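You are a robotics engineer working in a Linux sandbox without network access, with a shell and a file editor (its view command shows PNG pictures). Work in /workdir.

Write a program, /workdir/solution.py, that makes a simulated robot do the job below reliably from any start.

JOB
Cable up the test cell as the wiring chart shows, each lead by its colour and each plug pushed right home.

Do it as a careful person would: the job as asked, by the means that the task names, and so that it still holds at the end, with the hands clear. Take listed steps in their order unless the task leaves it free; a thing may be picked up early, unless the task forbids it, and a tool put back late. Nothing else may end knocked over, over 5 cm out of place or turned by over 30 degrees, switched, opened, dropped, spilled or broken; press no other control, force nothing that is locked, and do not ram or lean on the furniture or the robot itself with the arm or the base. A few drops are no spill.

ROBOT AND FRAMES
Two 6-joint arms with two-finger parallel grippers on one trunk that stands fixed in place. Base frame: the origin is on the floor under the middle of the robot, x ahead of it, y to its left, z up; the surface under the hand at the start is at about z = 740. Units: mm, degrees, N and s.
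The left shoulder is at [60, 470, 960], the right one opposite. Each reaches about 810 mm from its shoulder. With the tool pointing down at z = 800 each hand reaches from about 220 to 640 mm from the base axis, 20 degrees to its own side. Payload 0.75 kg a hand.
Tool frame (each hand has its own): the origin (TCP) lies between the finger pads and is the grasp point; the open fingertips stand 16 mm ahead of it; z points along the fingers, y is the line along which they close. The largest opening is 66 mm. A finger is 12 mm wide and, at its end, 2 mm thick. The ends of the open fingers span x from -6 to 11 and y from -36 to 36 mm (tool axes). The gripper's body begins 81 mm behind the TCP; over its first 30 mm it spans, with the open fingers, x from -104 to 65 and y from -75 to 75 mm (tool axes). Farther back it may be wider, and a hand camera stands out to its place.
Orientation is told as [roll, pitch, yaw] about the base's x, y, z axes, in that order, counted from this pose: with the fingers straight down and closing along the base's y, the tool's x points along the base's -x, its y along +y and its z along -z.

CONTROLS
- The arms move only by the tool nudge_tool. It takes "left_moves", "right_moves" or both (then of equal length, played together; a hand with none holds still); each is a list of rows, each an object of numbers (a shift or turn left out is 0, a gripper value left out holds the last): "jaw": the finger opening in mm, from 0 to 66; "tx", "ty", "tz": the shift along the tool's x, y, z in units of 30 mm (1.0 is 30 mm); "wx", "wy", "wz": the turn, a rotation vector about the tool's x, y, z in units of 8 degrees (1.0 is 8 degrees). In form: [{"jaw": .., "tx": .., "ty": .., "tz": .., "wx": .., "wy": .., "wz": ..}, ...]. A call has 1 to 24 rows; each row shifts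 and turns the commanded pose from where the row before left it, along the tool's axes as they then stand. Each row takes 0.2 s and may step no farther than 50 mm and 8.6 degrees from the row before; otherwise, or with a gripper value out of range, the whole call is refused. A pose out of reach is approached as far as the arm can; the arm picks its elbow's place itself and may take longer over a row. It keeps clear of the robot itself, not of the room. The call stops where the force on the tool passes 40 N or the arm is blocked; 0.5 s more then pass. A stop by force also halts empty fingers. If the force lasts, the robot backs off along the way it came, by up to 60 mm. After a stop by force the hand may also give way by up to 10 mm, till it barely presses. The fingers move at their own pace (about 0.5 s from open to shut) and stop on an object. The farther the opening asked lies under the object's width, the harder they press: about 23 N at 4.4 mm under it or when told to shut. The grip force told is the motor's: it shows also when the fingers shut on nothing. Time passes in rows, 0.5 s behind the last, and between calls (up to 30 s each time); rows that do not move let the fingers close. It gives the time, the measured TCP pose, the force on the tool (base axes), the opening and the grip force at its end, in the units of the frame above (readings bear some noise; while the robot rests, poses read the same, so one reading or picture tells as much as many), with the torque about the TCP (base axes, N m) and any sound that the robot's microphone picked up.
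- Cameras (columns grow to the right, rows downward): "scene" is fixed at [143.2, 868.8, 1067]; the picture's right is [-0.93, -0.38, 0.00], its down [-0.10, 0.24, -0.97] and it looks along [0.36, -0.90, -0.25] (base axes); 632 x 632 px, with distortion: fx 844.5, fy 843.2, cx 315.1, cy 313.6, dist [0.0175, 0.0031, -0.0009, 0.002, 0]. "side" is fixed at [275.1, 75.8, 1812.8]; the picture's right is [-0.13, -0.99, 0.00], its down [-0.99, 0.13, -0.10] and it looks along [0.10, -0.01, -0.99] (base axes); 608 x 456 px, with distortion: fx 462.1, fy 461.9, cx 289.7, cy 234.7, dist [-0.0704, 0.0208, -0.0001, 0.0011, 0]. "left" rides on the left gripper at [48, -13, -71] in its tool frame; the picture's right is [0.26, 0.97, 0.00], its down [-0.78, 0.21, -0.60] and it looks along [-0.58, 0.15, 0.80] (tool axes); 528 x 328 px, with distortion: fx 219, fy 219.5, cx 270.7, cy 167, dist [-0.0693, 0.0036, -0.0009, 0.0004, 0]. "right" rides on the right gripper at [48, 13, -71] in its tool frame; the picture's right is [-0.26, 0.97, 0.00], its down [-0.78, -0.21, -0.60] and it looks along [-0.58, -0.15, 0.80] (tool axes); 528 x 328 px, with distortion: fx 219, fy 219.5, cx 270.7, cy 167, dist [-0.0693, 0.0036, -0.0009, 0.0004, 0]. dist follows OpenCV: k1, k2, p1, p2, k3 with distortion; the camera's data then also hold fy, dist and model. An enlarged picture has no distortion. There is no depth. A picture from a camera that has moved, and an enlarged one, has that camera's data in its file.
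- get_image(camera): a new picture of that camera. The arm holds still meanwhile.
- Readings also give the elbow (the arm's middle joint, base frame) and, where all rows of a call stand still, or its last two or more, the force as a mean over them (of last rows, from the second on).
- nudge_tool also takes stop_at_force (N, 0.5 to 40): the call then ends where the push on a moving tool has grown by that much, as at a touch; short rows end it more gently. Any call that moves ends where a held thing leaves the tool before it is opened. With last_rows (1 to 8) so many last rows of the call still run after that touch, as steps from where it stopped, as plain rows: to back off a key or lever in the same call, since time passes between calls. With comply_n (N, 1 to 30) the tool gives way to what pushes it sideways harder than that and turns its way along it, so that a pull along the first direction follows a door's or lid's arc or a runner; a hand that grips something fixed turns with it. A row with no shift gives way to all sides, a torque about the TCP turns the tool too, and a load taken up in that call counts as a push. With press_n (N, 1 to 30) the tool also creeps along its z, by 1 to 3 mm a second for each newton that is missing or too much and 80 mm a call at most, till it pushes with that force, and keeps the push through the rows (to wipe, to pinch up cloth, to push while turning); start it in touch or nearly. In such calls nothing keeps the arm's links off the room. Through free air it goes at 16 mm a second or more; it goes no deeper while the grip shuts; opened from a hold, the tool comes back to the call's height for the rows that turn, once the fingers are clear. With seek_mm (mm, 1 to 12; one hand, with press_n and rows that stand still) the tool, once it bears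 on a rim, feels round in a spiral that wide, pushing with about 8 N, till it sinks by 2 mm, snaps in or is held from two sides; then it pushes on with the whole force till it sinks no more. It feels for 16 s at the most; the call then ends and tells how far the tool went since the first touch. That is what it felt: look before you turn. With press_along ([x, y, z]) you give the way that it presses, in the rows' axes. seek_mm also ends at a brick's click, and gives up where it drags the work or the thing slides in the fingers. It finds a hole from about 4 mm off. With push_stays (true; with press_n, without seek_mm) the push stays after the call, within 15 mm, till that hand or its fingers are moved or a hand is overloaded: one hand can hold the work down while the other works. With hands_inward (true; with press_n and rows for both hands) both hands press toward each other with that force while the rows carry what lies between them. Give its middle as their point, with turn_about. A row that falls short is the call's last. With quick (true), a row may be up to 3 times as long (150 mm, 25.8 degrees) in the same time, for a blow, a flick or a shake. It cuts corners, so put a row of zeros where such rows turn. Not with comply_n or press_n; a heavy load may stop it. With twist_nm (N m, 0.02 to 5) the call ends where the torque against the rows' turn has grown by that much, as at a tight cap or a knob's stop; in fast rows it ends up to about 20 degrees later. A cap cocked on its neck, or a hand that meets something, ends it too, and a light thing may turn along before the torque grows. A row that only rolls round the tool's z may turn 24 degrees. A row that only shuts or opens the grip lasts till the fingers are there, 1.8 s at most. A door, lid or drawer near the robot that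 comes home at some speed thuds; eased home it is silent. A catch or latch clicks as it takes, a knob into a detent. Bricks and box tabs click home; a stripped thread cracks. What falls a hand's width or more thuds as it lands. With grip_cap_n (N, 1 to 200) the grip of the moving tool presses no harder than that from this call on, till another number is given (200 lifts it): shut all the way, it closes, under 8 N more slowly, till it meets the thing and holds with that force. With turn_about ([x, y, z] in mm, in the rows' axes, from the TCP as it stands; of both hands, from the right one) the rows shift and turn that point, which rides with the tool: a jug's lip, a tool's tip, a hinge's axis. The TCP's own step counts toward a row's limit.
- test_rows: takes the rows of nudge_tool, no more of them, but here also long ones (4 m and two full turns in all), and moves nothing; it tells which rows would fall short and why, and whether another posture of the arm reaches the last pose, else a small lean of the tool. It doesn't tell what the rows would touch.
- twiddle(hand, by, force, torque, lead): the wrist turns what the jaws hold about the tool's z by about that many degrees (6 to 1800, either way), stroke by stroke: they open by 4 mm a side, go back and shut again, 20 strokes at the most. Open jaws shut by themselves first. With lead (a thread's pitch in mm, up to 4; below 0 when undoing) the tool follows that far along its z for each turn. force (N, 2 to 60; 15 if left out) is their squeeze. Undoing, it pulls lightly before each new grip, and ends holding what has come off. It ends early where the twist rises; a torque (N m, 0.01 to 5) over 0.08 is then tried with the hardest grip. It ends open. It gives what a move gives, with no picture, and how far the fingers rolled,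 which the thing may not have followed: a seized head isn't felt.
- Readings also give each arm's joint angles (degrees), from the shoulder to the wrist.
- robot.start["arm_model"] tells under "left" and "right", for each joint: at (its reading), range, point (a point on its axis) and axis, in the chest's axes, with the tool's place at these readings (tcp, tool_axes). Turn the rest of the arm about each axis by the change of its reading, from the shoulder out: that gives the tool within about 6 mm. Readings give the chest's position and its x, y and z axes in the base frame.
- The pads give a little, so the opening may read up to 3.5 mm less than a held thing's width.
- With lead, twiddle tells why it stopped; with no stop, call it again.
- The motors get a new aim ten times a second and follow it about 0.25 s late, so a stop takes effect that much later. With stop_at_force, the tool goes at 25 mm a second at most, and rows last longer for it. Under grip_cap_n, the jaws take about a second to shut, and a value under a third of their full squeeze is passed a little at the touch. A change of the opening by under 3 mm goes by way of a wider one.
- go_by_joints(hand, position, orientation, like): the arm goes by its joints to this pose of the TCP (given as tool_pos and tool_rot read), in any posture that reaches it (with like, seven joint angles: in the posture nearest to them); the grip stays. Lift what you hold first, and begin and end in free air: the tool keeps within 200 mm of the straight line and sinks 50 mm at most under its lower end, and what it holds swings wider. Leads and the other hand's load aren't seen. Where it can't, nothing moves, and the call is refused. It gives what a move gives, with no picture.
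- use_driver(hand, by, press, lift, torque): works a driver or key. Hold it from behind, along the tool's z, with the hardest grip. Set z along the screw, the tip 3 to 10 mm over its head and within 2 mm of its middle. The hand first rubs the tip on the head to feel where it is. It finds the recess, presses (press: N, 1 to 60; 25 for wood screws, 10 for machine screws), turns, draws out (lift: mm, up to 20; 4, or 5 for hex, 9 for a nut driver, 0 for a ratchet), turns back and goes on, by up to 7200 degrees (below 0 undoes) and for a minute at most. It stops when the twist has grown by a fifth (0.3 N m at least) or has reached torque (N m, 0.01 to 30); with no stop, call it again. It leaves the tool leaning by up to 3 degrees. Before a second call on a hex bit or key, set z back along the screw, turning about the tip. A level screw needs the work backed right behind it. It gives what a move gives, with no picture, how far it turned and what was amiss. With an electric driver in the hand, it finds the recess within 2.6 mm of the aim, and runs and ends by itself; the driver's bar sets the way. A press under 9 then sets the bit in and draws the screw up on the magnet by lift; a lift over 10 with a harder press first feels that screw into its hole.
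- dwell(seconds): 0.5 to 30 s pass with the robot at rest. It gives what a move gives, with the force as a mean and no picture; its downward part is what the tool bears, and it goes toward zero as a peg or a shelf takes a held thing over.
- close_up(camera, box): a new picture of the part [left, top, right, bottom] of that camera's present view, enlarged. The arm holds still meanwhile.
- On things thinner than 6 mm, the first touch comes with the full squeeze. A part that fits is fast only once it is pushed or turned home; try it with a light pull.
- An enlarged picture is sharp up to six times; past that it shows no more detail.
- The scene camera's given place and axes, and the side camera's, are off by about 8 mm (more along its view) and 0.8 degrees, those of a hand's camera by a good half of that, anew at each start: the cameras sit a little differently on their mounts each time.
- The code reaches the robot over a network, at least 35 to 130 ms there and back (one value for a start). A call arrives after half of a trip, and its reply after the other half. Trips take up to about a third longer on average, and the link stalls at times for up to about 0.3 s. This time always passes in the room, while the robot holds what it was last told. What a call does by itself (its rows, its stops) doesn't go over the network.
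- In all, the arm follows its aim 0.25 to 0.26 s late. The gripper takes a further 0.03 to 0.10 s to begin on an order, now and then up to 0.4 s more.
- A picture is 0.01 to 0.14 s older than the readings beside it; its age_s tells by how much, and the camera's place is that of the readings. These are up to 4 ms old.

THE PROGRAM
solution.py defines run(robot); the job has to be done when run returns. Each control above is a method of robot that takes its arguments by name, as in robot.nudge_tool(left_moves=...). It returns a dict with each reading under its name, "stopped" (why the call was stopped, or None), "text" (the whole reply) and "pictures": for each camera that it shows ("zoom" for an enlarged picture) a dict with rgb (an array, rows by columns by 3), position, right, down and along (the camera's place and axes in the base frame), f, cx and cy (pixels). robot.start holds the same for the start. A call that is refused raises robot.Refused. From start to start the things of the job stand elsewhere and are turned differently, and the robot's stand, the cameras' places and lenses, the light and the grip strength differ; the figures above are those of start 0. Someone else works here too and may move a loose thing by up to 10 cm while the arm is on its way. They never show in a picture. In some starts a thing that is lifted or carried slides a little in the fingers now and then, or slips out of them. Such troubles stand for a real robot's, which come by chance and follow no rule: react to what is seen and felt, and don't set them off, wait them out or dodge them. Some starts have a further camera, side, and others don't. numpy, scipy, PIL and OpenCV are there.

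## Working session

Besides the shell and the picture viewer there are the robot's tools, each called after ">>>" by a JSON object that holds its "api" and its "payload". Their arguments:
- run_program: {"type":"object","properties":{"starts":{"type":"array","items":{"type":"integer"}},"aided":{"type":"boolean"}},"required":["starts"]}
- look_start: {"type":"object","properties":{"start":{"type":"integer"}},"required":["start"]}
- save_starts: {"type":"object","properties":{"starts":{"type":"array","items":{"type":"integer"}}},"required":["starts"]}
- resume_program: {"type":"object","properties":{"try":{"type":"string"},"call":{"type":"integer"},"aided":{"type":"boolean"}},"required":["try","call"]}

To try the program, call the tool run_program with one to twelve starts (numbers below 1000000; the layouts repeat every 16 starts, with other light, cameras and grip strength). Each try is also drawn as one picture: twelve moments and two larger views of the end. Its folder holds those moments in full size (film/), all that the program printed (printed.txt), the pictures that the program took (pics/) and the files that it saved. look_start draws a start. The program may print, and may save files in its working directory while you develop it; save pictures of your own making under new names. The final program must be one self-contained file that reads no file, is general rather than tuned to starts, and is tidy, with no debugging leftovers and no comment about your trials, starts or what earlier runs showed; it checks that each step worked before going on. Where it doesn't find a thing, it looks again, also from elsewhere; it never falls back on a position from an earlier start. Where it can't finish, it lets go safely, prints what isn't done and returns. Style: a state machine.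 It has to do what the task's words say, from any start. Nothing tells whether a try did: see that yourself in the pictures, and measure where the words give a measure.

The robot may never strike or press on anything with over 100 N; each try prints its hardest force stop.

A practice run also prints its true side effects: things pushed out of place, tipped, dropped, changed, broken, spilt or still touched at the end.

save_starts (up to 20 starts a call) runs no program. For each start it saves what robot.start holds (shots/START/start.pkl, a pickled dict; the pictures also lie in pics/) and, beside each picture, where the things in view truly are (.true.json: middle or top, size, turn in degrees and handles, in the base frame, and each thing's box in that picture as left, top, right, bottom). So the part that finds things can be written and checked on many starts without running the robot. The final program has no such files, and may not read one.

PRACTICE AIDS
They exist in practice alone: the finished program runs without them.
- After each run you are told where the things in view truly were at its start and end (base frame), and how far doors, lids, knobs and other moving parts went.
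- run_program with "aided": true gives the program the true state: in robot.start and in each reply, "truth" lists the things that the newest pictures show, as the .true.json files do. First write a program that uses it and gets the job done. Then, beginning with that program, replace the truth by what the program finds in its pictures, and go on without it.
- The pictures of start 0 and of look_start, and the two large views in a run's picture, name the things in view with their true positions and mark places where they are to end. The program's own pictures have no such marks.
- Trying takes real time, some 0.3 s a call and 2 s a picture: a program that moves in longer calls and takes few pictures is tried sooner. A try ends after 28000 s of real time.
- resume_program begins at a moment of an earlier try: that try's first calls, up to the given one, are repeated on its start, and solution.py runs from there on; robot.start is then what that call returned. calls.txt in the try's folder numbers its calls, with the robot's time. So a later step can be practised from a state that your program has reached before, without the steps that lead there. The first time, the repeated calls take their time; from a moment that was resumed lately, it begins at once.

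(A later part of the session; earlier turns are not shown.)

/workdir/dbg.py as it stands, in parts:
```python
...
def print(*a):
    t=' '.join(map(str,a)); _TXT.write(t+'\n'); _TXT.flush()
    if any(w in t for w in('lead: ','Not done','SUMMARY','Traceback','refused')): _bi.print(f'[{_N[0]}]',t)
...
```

>>> {"api": "run_program", "payload": {"starts": [0,3,7,10,13,14]}}

```text
start 0: the program ran to its end; ended at 821 s after 591 calls; force stops 0; side effects: none; picture: runs/030_start0/film.png
truly, at the start (base frame, mm): red lead middle [357.0, 366.0, 743.0]; red plug middle [487.0, 315.0, 747.0], turned -130.0 degrees; red plug middle [429.0, 246.0, 747.0], turned -130.0 degrees; green lead middle [361.0, 183.0, 743.0]; green plug middle [500.0, 170.0, 747.0], turned -114.0 degrees; green plug middle [464.0, 88.0, 747.0], turned -114.0 degrees; white lead middle [326.0, -5.0, 743.0]; white plug middle [466.0, 1.0, 746.0], turned -106.0 degrees; white plug middle [441.0, -85.0, 746.0], turned -106.0 degrees; yellow lead middle [278.0, -182.0, 743.0]; yellow plug middle [410.0, -228.0, 746.0], turned -128.0 degrees; yellow plug middle [355.0, -299.0, 746.0], turned -128.0 degrees
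truly, at the end (base frame, mm): red lead middle [425.0, 194.0, 758.0]; red plug middle [566.0, 326.0, 780.0], turned -97.0 degrees; red plug middle [522.0, 24.0, 779.0], turned -97.0 degrees; green lead middle [409.0, 150.0, 755.0]; green plug middle [547.0, 197.0, 781.0], turned -97.0 degrees; green plug middle [530.0, 79.0, 780.0], turned -98.0 degrees; white lead middle [369.0, -119.0, 756.0]; white plug middle [506.0, -90.0, 780.0], turned -97.0 degrees; white plug middle [490.0, -203.0, 780.0], turned -97.0 degrees; yellow lead middle [380.0, -194.0, 758.0]; yellow plug middle [514.0, -36.0, 780.0], turned -97.0 degrees; yellow plug middle [465.0, -378.0, 780.0], turned -98.0 degrees
[97] yellow lead: the plug slipped out
[153] green lead: the plug slipped out
[212] red lead: the plug slipped out
[275] yellow lead: the plug slipped out
[349] white lead: the plug slipped out
[383] white lead: the plug slipped out
[474] red lead: the plug slipped out
[490] green lead: the plug slipped out
[591] SUMMARY home 8 picks 16 pushes 11 calls 591 real 1258 cpu 55

start 3: the program ran to its end; ended at 879 s after 653 calls; force stops 0; side effects: none; picture: runs/030_start3/film.png
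truly, at the start (base frame, mm): red lead middle [343.0, 380.0, 743.0]; red plug middle [479.0, 345.0, 747.0], turned -123.0 degrees; red plug middle [430.0, 270.0, 747.0], turned -123.0 degrees; green lead middle [322.0, 156.0, 743.0]; green plug middle [455.0, 199.0, 747.0], turned -91.0 degrees; green plug middle [454.0, 109.0, 747.0], turned -91.0 degrees; white lead middle [256.0, -60.0, 743.0]; white plug middle [373.0, 18.0, 746.0], turned -75.0 degrees; white plug middle [396.0, -69.0, 746.0], turned -75.0 degrees; yellow lead middle [271.0, -342.0, 743.0]; yellow plug middle [378.0, -251.0, 746.0], turned -68.0 degrees; yellow plug middle [411.0, -334.0, 746.0], turned -68.0 degrees
truly, at the end (base frame, mm): red lead middle [426.0, 192.0, 759.0]; red plug middle [566.0, 326.0, 780.0], turned -98.0 degrees; red plug middle [522.0, 24.0, 781.0], turned -97.0 degrees; green lead middle [406.0, 146.0, 755.0]; green plug middle [547.0, 198.0, 780.0], turned -97.0 degrees; green plug middle [528.0, 80.0, 779.0], turned -100.0 degrees; white lead middle [369.0, -119.0, 755.0]; white plug middle [506.0, -89.0, 780.0], turned -98.0 degrees; white plug middle [489.0, -203.0, 780.0], turned -97.0 degrees; yellow lead middle [379.0, -193.0, 760.0]; yellow plug middle [514.0, -35.0, 780.0], turned -98.0 degrees; yellow plug middle [465.0, -378.0, 780.0], turned -99.0 degrees
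[82] yellow lead: the plug slipped out
[158] green lead: the plug slipped out
[234] red lead: the plug slipped out
[254] red lead: the plug slipped out
[361] green lead: the plug slipped out
[421] white lead: the plug slipped out
[457] white lead: the plug slipped out
[532] yellow lead: the plug slipped out
[653] SUMMARY home 8 picks 16 pushes 13 calls 653 real 1388 cpu 58

start 7: the program ran to its end; ended at 854 s after 611 calls; force stops 0; side effects: none; picture: runs/030_start7/film.png
truly, at the start (base frame, mm): red lead middle [363.0, 340.0, 743.0]; red plug middle [503.0, 329.0, 747.0], turned -113.0 degrees; red plug middle [467.0, 246.0, 747.0], turned -113.0 degrees; green lead middle [340.0, 102.0, 743.0]; green plug middle [452.0, 186.0, 747.0], turned -72.0 degrees; green plug middle [480.0, 100.0, 747.0], turned -72.0 degrees; white lead middle [290.0, -119.0, 743.0]; white plug middle [432.0, -114.0, 746.0], turned -108.0 degrees; white plug middle [405.0, -199.0, 747.0], turned -109.0 degrees; yellow lead middle [266.0, -209.0, 744.0]; yellow plug middle [398.0, -256.0, 746.0], turned -128.0 degrees; yellow plug middle [343.0, -327.0, 746.0], turned -128.0 degrees
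truly, at the end (base frame, mm): red lead middle [420.0, 186.0, 758.0]; red plug middle [565.0, 326.0, 780.0], turned -98.0 degrees; red plug middle [522.0, 24.0, 780.0], turned -98.0 degrees; green lead middle [426.0, 187.0, 757.0]; green plug middle [547.0, 198.0, 780.0], turned -98.0 degrees; green plug middle [529.0, 79.0, 780.0], turned -98.0 degrees; white lead middle [404.0, -79.0, 761.0]; white plug middle [505.0, -89.0, 779.0], turned -98.0 degrees; white plug middle [490.0, -203.0, 780.0], turned -99.0 degrees; yellow lead middle [378.0, -202.0, 760.0]; yellow plug middle [514.0, -36.0, 781.0], turned -97.0 degrees; yellow plug middle [465.0, -378.0, 780.0], turned -99.0 degrees
[87] white lead: the plug slipped out
[145] yellow lead: the plug slipped out
[209] green lead: the plug slipped out
[288] red lead: the plug slipped out
[359] green lead: the plug slipped out
[413] red lead: the plug slipped out
[466] white lead: the plug slipped out
[528] yellow lead: the plug slipped out
[611] SUMMARY home 8 picks 16 pushes 10 calls 611 real 1306 cpu 54

start 10: the program ran to its end; ended at 864 s after 605 calls; force stops 0; side effects: none; picture: runs/030_start10/film.png
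truly, at the start (base frame, mm): red lead middle [344.0, 344.0, 743.0]; red plug middle [476.0, 392.0, 747.0], turned -89.0 degrees; red plug middle [478.0, 302.0, 747.0], turned -89.0 degrees; green lead middle [337.0, 123.0, 743.0]; green plug middle [465.0, 183.0, 747.0], turned -84.0 degrees; green plug middle [474.0, 93.0, 747.0], turned -84.0 degrees; white lead middle [276.0, -1.0, 744.0]; white plug middle [413.0, -33.0, 746.0], turned -123.0 degrees; white plug middle [365.0, -109.0, 746.0], turned -123.0 degrees; yellow lead middle [271.0, -349.0, 743.0]; yellow plug middle [381.0, -262.0, 746.0], turned -70.0 degrees; yellow plug middle [411.0, -346.0, 746.0], turned -70.0 degrees
truly, at the end (base frame, mm): red lead middle [424.0, 190.0, 758.0]; red plug middle [566.0, 326.0, 780.0], turned -98.0 degrees; red plug middle [522.0, 25.0, 779.0], turned -98.0 degrees; green lead middle [410.0, 152.0, 755.0]; green plug middle [547.0, 198.0, 780.0], turned -98.0 degrees; green plug middle [530.0, 79.0, 780.0], turned -98.0 degrees; white lead middle [370.0, -126.0, 755.0]; white plug middle [506.0, -89.0, 780.0], turned -98.0 degrees; white plug middle [490.0, -203.0, 780.0], turned -98.0 degrees; yellow lead middle [378.0, -188.0, 759.0]; yellow plug middle [514.0, -35.0, 780.0], turned -98.0 degrees; yellow plug middle [465.0, -378.0, 780.0], turned -98.0 degrees
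[78] white lead: the plug slipped out
[142] white lead: the plug slipped out
[209] yellow lead: the plug slipped out
[289] yellow lead: the plug slipped out
[345] green lead: the plug slipped out
[400] green lead: the plug slipped out
[457] red lead: the plug slipped out
[538] red lead: the plug slipped out
[605] SUMMARY home 8 picks 16 pushes 11 calls 605 real 1225 cpu 51

start 13: the program ran to its end; ended at 844 s after 588 calls; force stops 0; side effects: none; picture: runs/030_start13/film.png
truly, at the start (base frame, mm): red lead middle [315.0, 361.0, 743.0]; red plug middle [452.0, 333.0, 747.0], turned -120.0 degrees; red plug middle [407.0, 255.0, 747.0], turned -120.0 degrees; green lead middle [374.0, 116.0, 743.0]; green plug middle [511.0, 145.0, 747.0], turned -97.0 degrees; green plug middle [500.0, 55.0, 747.0], turned -97.0 degrees; white lead middle [334.0, -111.0, 743.0]; white plug middle [471.0, -136.0, 746.0], turned -119.0 degrees; white plug middle [428.0, -215.0, 746.0], turned -119.0 degrees; yellow lead middle [272.0, -307.0, 743.0]; yellow plug middle [407.0, -266.0, 746.0], turned -91.0 degrees; yellow plug middle [404.0, -356.0, 746.0], turned -91.0 degrees
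truly, at the end (base frame, mm): red lead middle [420.0, 185.0, 756.0]; red plug middle [565.0, 326.0, 779.0], turned -98.0 degrees; red plug middle [522.0, 24.0, 779.0], turned -98.0 degrees; green lead middle [425.0, 183.0, 756.0]; green plug middle [547.0, 198.0, 780.0], turned -98.0 degrees; green plug middle [530.0, 79.0, 780.0], turned -98.0 degrees; white lead middle [370.0, -123.0, 755.0]; white plug middle [506.0, -89.0, 780.0], turned -98.0 degrees; white plug middle [490.0, -203.0, 780.0], turned -98.0 degrees; yellow lead middle [378.0, -189.0, 759.0]; yellow plug middle [514.0, -35.0, 780.0], turned -97.0 degrees; yellow plug middle [465.0, -378.0, 780.0], turned -98.0 degrees
[76] white lead: the plug slipped out
[134] white lead: the plug slipped out
[206] yellow lead: the plug slipped out
[282] yellow lead: the plug slipped out
[356] green lead: the plug slipped out
[411] red lead: the plug slipped out
[466] green lead: the plug slipped out
[521] red lead: the plug slipped out
[588] SUMMARY home 8 picks 16 pushes 11 calls 588 real 1208 cpu 52

start 14: the program ran to its end; ended at 812 s after 573 calls; force stops 0; side effects: none; picture: runs/030_start14/film.png
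truly, at the start (base frame, mm): red lead middle [390.0, 404.0, 743.0]; red plug middle [523.0, 359.0, 747.0], turned -127.0 degrees; red plug middle [468.0, 288.0, 747.0], turned -127.0 degrees; green lead middle [323.0, 175.0, 743.0]; green plug middle [447.0, 112.0, 747.0], turned -136.0 degrees; green plug middle [383.0, 49.0, 747.0], turned -136.0 degrees; white lead middle [315.0, -142.0, 743.0]; white plug middle [454.0, -125.0, 746.0], turned -102.0 degrees; white plug middle [436.0, -213.0, 746.0], turned -102.0 degrees; yellow lead middle [263.0, -332.0, 743.0]; yellow plug middle [400.0, -304.0, 746.0], turned -97.0 degrees; yellow plug middle [389.0, -393.0, 746.0], turned -97.0 degrees
truly, at the end (base frame, mm): red lead middle [424.0, 190.0, 758.0]; red plug middle [565.0, 326.0, 780.0], turned -98.0 degrees; red plug middle [522.0, 24.0, 780.0], turned -98.0 degrees; green lead middle [409.0, 150.0, 755.0]; green plug middle [547.0, 198.0, 780.0], turned -97.0 degrees; green plug middle [530.0, 79.0, 780.0], turned -98.0 degrees; white lead middle [370.0, -122.0, 755.0]; white plug middle [506.0, -89.0, 780.0], turned -98.0 degrees; white plug middle [489.0, -203.0, 780.0], turned -98.0 degrees; yellow lead middle [379.0, -188.0, 760.0]; yellow plug middle [514.0, -35.0, 780.0], turned -98.0 degrees; yellow plug middle [465.0, -378.0, 781.0], turned -98.0 degrees
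[76] white lead: the plug slipped out
[132] white lead: the plug slipped out
[189] yellow lead: the plug slipped out
[266] yellow lead: the plug slipped out
[339] green lead: the plug slipped out
[358] green lead: the plug slipped out
[445] red lead: the plug slipped out
[507] red lead: the plug slipped out
[573] SUMMARY home 8 picks 16 pushes 10 calls 573 real 1227 cpu 64
```

```bash
cd /workdir; python3 - <<'E'
import re,glob
n=0
for d in sorted(glob.glob('/workdir/runs/02[589]_start*')+glob.glob('/workdir/runs/030_start*')):
    t=open(d+'/log.txt').read()
    for m in re.finditer(r'\[(\d+)\] push (\w+) \(\'(\w+).*?\n((?:   .*\n)*)\[(\d+)\] release',t):
        n+=1
        if 'snap' not in m.group(4):
            b=re.findall(r'bear (\d+) nose (\[.*?\])',m.group(4))
            print(d[-11:],m.group(1),m.group(2),m.group(3),b[-3:],len(b))
    s=[float(x) for x in re.findall(r"SEAT', array\(\[\s*(-?[\d.]+)",t)]
    if min(s)<-1.3: print('   seats',d[-11:],s)
print(n)
E
awk '/approach green \(.controller/{f=1} f{print} /release green/{if(f&&c++>=0)f=0}' runs/030_start3/log.txt | grep -E "bear|snap|plug|push|heard" | cut -c1-150 | tail -32
```

```text
   seats 025_start11 [-1.76, -0.82, -0.97, -0.37, 0.68, -0.59, -0.34, -0.17]
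   seats 025_start16 [0.84, -0.96, 0.26, 0.17, -1.89, -1.1, -0.33, -0.49]
   seats 025_start18 [-1.81, -0.06, 0.18, -0.78, -0.5, -0.59, -1.96, -0.2, -0.58]
   seats 025_start20 [0.25, -1.45, -1.12, -0.38, -1.39, -0.65, -2.19, 0.24]
   seats 028_start22 [-1.59, -1.34, 0.34, 0.49, 0.04, -0.51, -0.02, 0.45]
   seats 028_start25 [-1.64, -0.42, 0.03, 0.05, 0.02, -1.15, -1.66, -0.43]
   seats 028_start26 [-1.85, -0.5, 0.29, -0.24, 0.55, -0.25, 0.16, 0.07]
   seats 028_start29 [-1.7, -1.57, -0.13, 0.23, 0.39, -1.22, -0.49, -0.2]
   seats 028_start31 [-2.15, -0.93, 0.77, 0.14, 0.54, -0.49, -0.92, 0.12]
   seats 028_start34 [-1.33, -0.37, -1.26, -0.74, -0.52, 0.89, -10.95, 0.01, -2.21, -0.96]
   seats 028_start35 [0.61, -0.86, 0.32, -0.08, -1.8, -1.47, -0.63, 0.68]
   seats 029_start37 [-1.64, -1.24, -0.18, 0.46, -0.22, -0.47, 0.14, -0.73]
   seats 029_start38 [-1.81, -1.23, 0.14, 0.33, 0.81, -0.12, -0.23, 0.55]
   seats 029_start40 [0.74, -0.61, -0.72, 0.06, -1.59, -0.84, 0.2, -0.46]
   seats 029_start41 [-2.8, -0.7, -0.93, 0.18, 0.64, -0.21, 0.19, 0.63]
   seats 029_start43 [-0.93, -0.91, 0.33, -0.29, 0.7, -1.37, 0.25, 0.34]
   seats 029_start47 [-1.86, -1.39, 0.43, 0.53, 0.43, -0.28, 0.28, -0.11]
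   seats 029_start49 [0.72, -0.37, -0.18, 0.19, -1.73, -0.81, -0.7, 0.44]
   seats 029_start50 [-1.63, -0.54, 0.62, 0.54, 0.43, -1.69, -0.5, 0.15]
   seats 030_start13 [-1.37, -0.38, 0.03, -0.43, 0.64, -0.56, -0.23, 0.21]
   seats 030_start14 [-1.42, -0.5, -0.43, 0.14, 0.82, -1.32, 0.16, 0.39]
   seats /030_start3 [0.48, -0.82, 0.04, 0.48, -1.07, -2.56, -0.12, 0.55]
   seats /030_start7 [0.39, -0.29, -0.43, 0.27, -2.08, -1.56, 0.23, -0.48]
307
   [148] bear 0 nose [-1.75 -0.1   0.24] [-0.1  0.2 -0. ] F [-10.2   8.1   1. ] M [-0.17 -0.18 -0.06]
   [149] bear 0 nose [ 0.06  0.07 -0.14] [-0.1  0.2 -0. ] F [-10.3   7.2   1.2] M [-0.15 -0.21 -0.06]
   [150] bear 0 nose [ 1.92 -0.2   0.09] [-0.1  0.2 -0.1] F [-11.8   7.5   1.3] M [-0.12 -0.2  -0.07]
   [151] bear 0 nose [ 3.94 -0.71 -0.34] [-0.1  0.1 -0.1] F [-11.2   7.2   1.2] M [-0.15 -0.18 -0.06]
   [152] bear 0 nose [ 5.81 -0.32  0.12] [-0.1  0.1 -0.1] F [-10.4   8.4   1.6] M [-0.16 -0.15 -0.1 ]
   [153] bear 0 nose [ 7.92 -0.91 -0.46] [-0.1  0.1 -0.1] F [-11.1   8.8   0.8] M [-0.14 -0.2  -0.11]
   [154] bear 0 nose [10.31  0.26  0.17] [-0.1  0.1 -0.1] F [-10.5   8.2   1.9] M [-0.14 -0.21 -0.06]
   [155] bear 0 nose [11.82 -0.42 -0.92] [-0.1  0.1 -0.2] F [-11.4   9.    1.2] M [-0.09 -0.19 -0.07]
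   [156] bear 0 nose [13.74 -0.33 -0.8 ] [-0.1  0.1 -0.2] F [-11.5   8.4   1.7] M [-0.11 -0.2  -0.07]
   [157] bear 0 nose [15.4   0.23 -0.58] [-0.   0.1 -0.2] F [-11.7   7.3   1.6] M [-0.1  -0.21 -0.07]
   [158] bear 0 nose [15.38  0.38 -0.49] [-0.1  0.1 -0.1] F [-4.6  3.1 -0.5] M [-0.05 -0.06  0.02]
green lead: the plug slipped out
   [166] plug 0.97 [533.9  105.7  747.21   0.13   1.53  -0.28] in hand [ 29.25  -2.1  -70.86   0.01   1.4   -2.38] 
   [168] plug 0.97 [534.11 105.41 748.2    0.66   1.72  -0.21] in hand [ -1.52   2.08 -23.68   0.84   0.61  -0.04] 
   [171] plug 0.99 [534.08 105.66 748.53   0.15   1.25  -0.37] in hand [ 1.48 -1.36  2.64 -0.04 -1.    0.66] 
   [173] plug 0.98 [534.16 105.64 747.91   1.32   1.33  -0.28] in hand [-0.11  0.14  0.23  1.5  -0.09 -0.03] 
   [178] plug 0.92 [495.58  76.27 779.01  -0.12  -0.42  -8.08] in hand [-0.09  0.02  0.33 -0.08 -0.33  0.04] 
   [183] plug 1.0 [528.08  81.11 780.88  -0.49  -0.33  -7.94] in hand [-0.12  0.02  0.31 -0.37 -0.61  0.07] 
[186] push green ('controller', 'ENABLE') t=241.6
   [187] bear 0 nose [-2.87  0.1  -0.88] [-0.1  0.1  0. ] F [-10.1   6.7   1.4] M [-0.07 -0.17 -0.11]
   [188] bear 3 nose [0.33 1.25 0.23] [0.1 0.1 0.2] F [-12.    7.8   2. ] M [-0.18 -0.1  -0.04]
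   [189] bear 3 nose [ 2.09 -0.31  0.14] [-0.  -0.1 -0.2] F [-13.    7.8   1.9] M [ 0.   -0.08 -0.04]
   [190] bear 3 nose [ 2.74 -0.75  0.1 ] [-0.1  0.  -0.2] F [-14.6   8.1   0.8] M [-0.1  -0.17 -0.05]
   [191] bear 6 nose [ 4.16 -0.6   0.17] [-0.  -0.1 -0.2] F [-13.7   8.1   1.7] M [-0.1   0.13  0.05]
   [192] bear 6 nose [ 5.39 -0.56 -0.23] [-0.  -0.1 -0.1] F [-18.4   9.7   2.9] M [-0.19 -0.09  0.02]
   [193] bear 6 nose [ 5.5  -0.64 -0.23] [-0.  -0.1 -0.1] F [-17.4   9.1   2.3] M [-0.14 -0.11  0.03]
   [194] bear 9 nose [ 6.54 -1.14 -0.24] [ 0.1  0.1 -0. ] F [-11.5   5.1   1.8] M [0.2  0.37 0.19]
   [195] bear 12 nose [ 7.37 -1.17  0.01] [ 0.2  0.  -0. ] F [-22.4  11.6   2.7] M [-0.22  0.09  0.04]
   [196] bear 15 nose [ 7.7  -1.33 -0.  ] [0.3 0.  0.1] F [-23.7  10.4   2.2] M [0.16 0.18 0.08]
   [197] {} F [-19.9  12.6  -1.5] gap 12.0 ['heard: snap'] 
   [197] bear 18 nose [11.24 -1.42  0.24] [ 0.3 -0.3 -0.3] F [-21.5   9.6  -1.5] M [-0.03  0.3   0.09]
   [198] bear 0 nose [11.33 -0.59  0.23] [ 0.3 -0.3 -0.1] F [-5.3  4.5 -0.3] M [-0.08 -0.16 -0.01]
```

```bash
cd /workdir; awk '/^\[7[0-9]\] sight/,/^\[89\] withdraw/' runs/029_start37/log.txt | cut -c1-150; awk '/^\[11[0-9]\] align/,/^\[127\] withdraw/' runs/029_start49/log.txt | cut -c1-150
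```

```text
[74] sight white  t=106.5
   [75] step nose [-45.87   8.8   -0.24] turn [-0.27  0.04  0.21] F [-4.1 -5.6  2.1] 15.9
   [76] plug 0.86 [ 440.74 -169.5   778.88   -0.44   -5.62   -5.12] in hand [ 0.89 -1.12 -3.39  0.14 -5.51  1.05] 
   [77] front cell camera [-0.69  0.1   0.43  0.08  0.21  0.07] 7 / 17
[77] align white  t=108.8
   [78] step nose [-24.89   0.6    0.56] turn [ 0.01 -0.35 -0.03] F [-5.5 -5.2  1.3] 15.9
   [79] front cell camera [ 0.16  0.36 -0.1   0.13  0.23  0.08] 4 / 17
   [80] adv nose [-13.29  -0.     0.37] turn [-0.18 -0.02 -0.23] F [-5.6 -5.7  0.5] 15.9
   [81] plug 0.85 [ 466.38 -179.22  782.83    0.01    6.08   -7.87] in hand [-2.26 -0.01  0.03 -0.21  0.15 -0.35] 
   [82] front cell camera [-0.06 -0.15 -0.14  0.09  0.26  0.11] 4 / 17
   [83] adv nose [-7.69 -0.53 -0.28] turn [-0.48  5.46 -0.56] F [-7.8 -5.5  1.7] 15.9
   [84] adv nose [-3.83 -0.02 -0.27] turn [-0.45  5.34 -0.44] F [-6.4 -5.2  2. ] 15.9
[84] push white ('cell camera', 'USB') t=119.1
   [85] bear 0 nose [ 0.13 -2.68 -8.08] [-0.5  0.3 -0.5] F [ 5.2  6.7 -3.8] M [-0.14  0.11 -0.1 ]
   [86] bear 0 nose [-0.48 -2.34 -6.75] [-0.9  0.8 -0.2] F [-0.5 -1.3 -5.4] M [ 0.11 -0.12  0.15]
   [87] bear 3 nose [ 0.29 -1.74 -5.58] [-0.9  0.9  0.1] F [-0.9 -0.9 -4.6] M [ 0.09 -0.03  0.03]
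   [88] bear 6 nose [ 0.56 -1.65 -4.85] [-0.8  0.7 -0.2] F [-6.  -3.3 -3.6] M [0.07 0.04 0.02]
   [89] bear 0 nose [ 0.12 -0.5  -4.66] [-0.7  0.7 -0.4] F [ 1.2  2.6 -1.1] M [-0.15  0.06 -0.06]
[89] withdraw white  t=126.1
[115] align white  t=157.1
   [116] step nose [-26.19  -0.35  -0.86] turn [-0.14  0.07  0.09] F [-5.2 -3.7  1.7] 15.8
   [117] front cell camera [0.1  0.35 0.29 0.09 0.24 0.07] 5 / 17
   [118] adv nose [-13.62  -0.45  -0.88] turn [-0.03  0.26 -0.07] F [-4.8 -4.3  1.5] 15.8
   [119] plug 0.76 [ 485.14 -205.81  781.39    0.33    7.96  -10.58] in hand [-2.7  -0.01 -0.46 -0.02 -0.55 -0.46] 
   [120] front cell camera [ 0.17 -0.12  0.04  0.05  0.21  0.09] 5 / 17
   [121] adv nose [-8.26 -0.8  -0.81] turn [ 0.66  7.21 -0.63] F [-5.9 -3.8  1. ] 15.8
   [122] adv nose [-3.45 -0.78 -0.42] turn [ 0.79  7.17 -0.18] F [-5.9 -3.7  1. ] 15.8
[122] push white ('cell camera', 'USB') t=166.9
   [123] bear 0 nose [-0.11 -1.69 -6.97] [-0.8  0.9 -0.2] F [ 4.9  4.7 -2.2] M [-0.15  0.17 -0.05]
   [124] bear 0 nose [-0.01 -2.95 -6.83] [-1.1  0.8 -0.3] F [ 3.2  4.1 -4.4] M [-0.11  0.14 -0.09]
   [125] bear 3 nose [ 0.24 -2.59 -6.37] [-1.1  0.9 -0.1] F [-1.6 -0.5 -4. ] M [ 0.06 -0.07  0.05]
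   [126] bear 6 nose [ 0.09 -1.71 -6.07] [-1.   0.9 -0.1] F [-1.5  2.3 -4.5] M [-0.05  0.23 -0.09]
   [127] bear 0 nose [ 0.05 -1.38 -5.56] [-0.9  0.7 -0.4] F [-0.3 -0.6 -0.7] M [-0.02  0.11 -0.07]
[127] withdraw white  t=174.2
```

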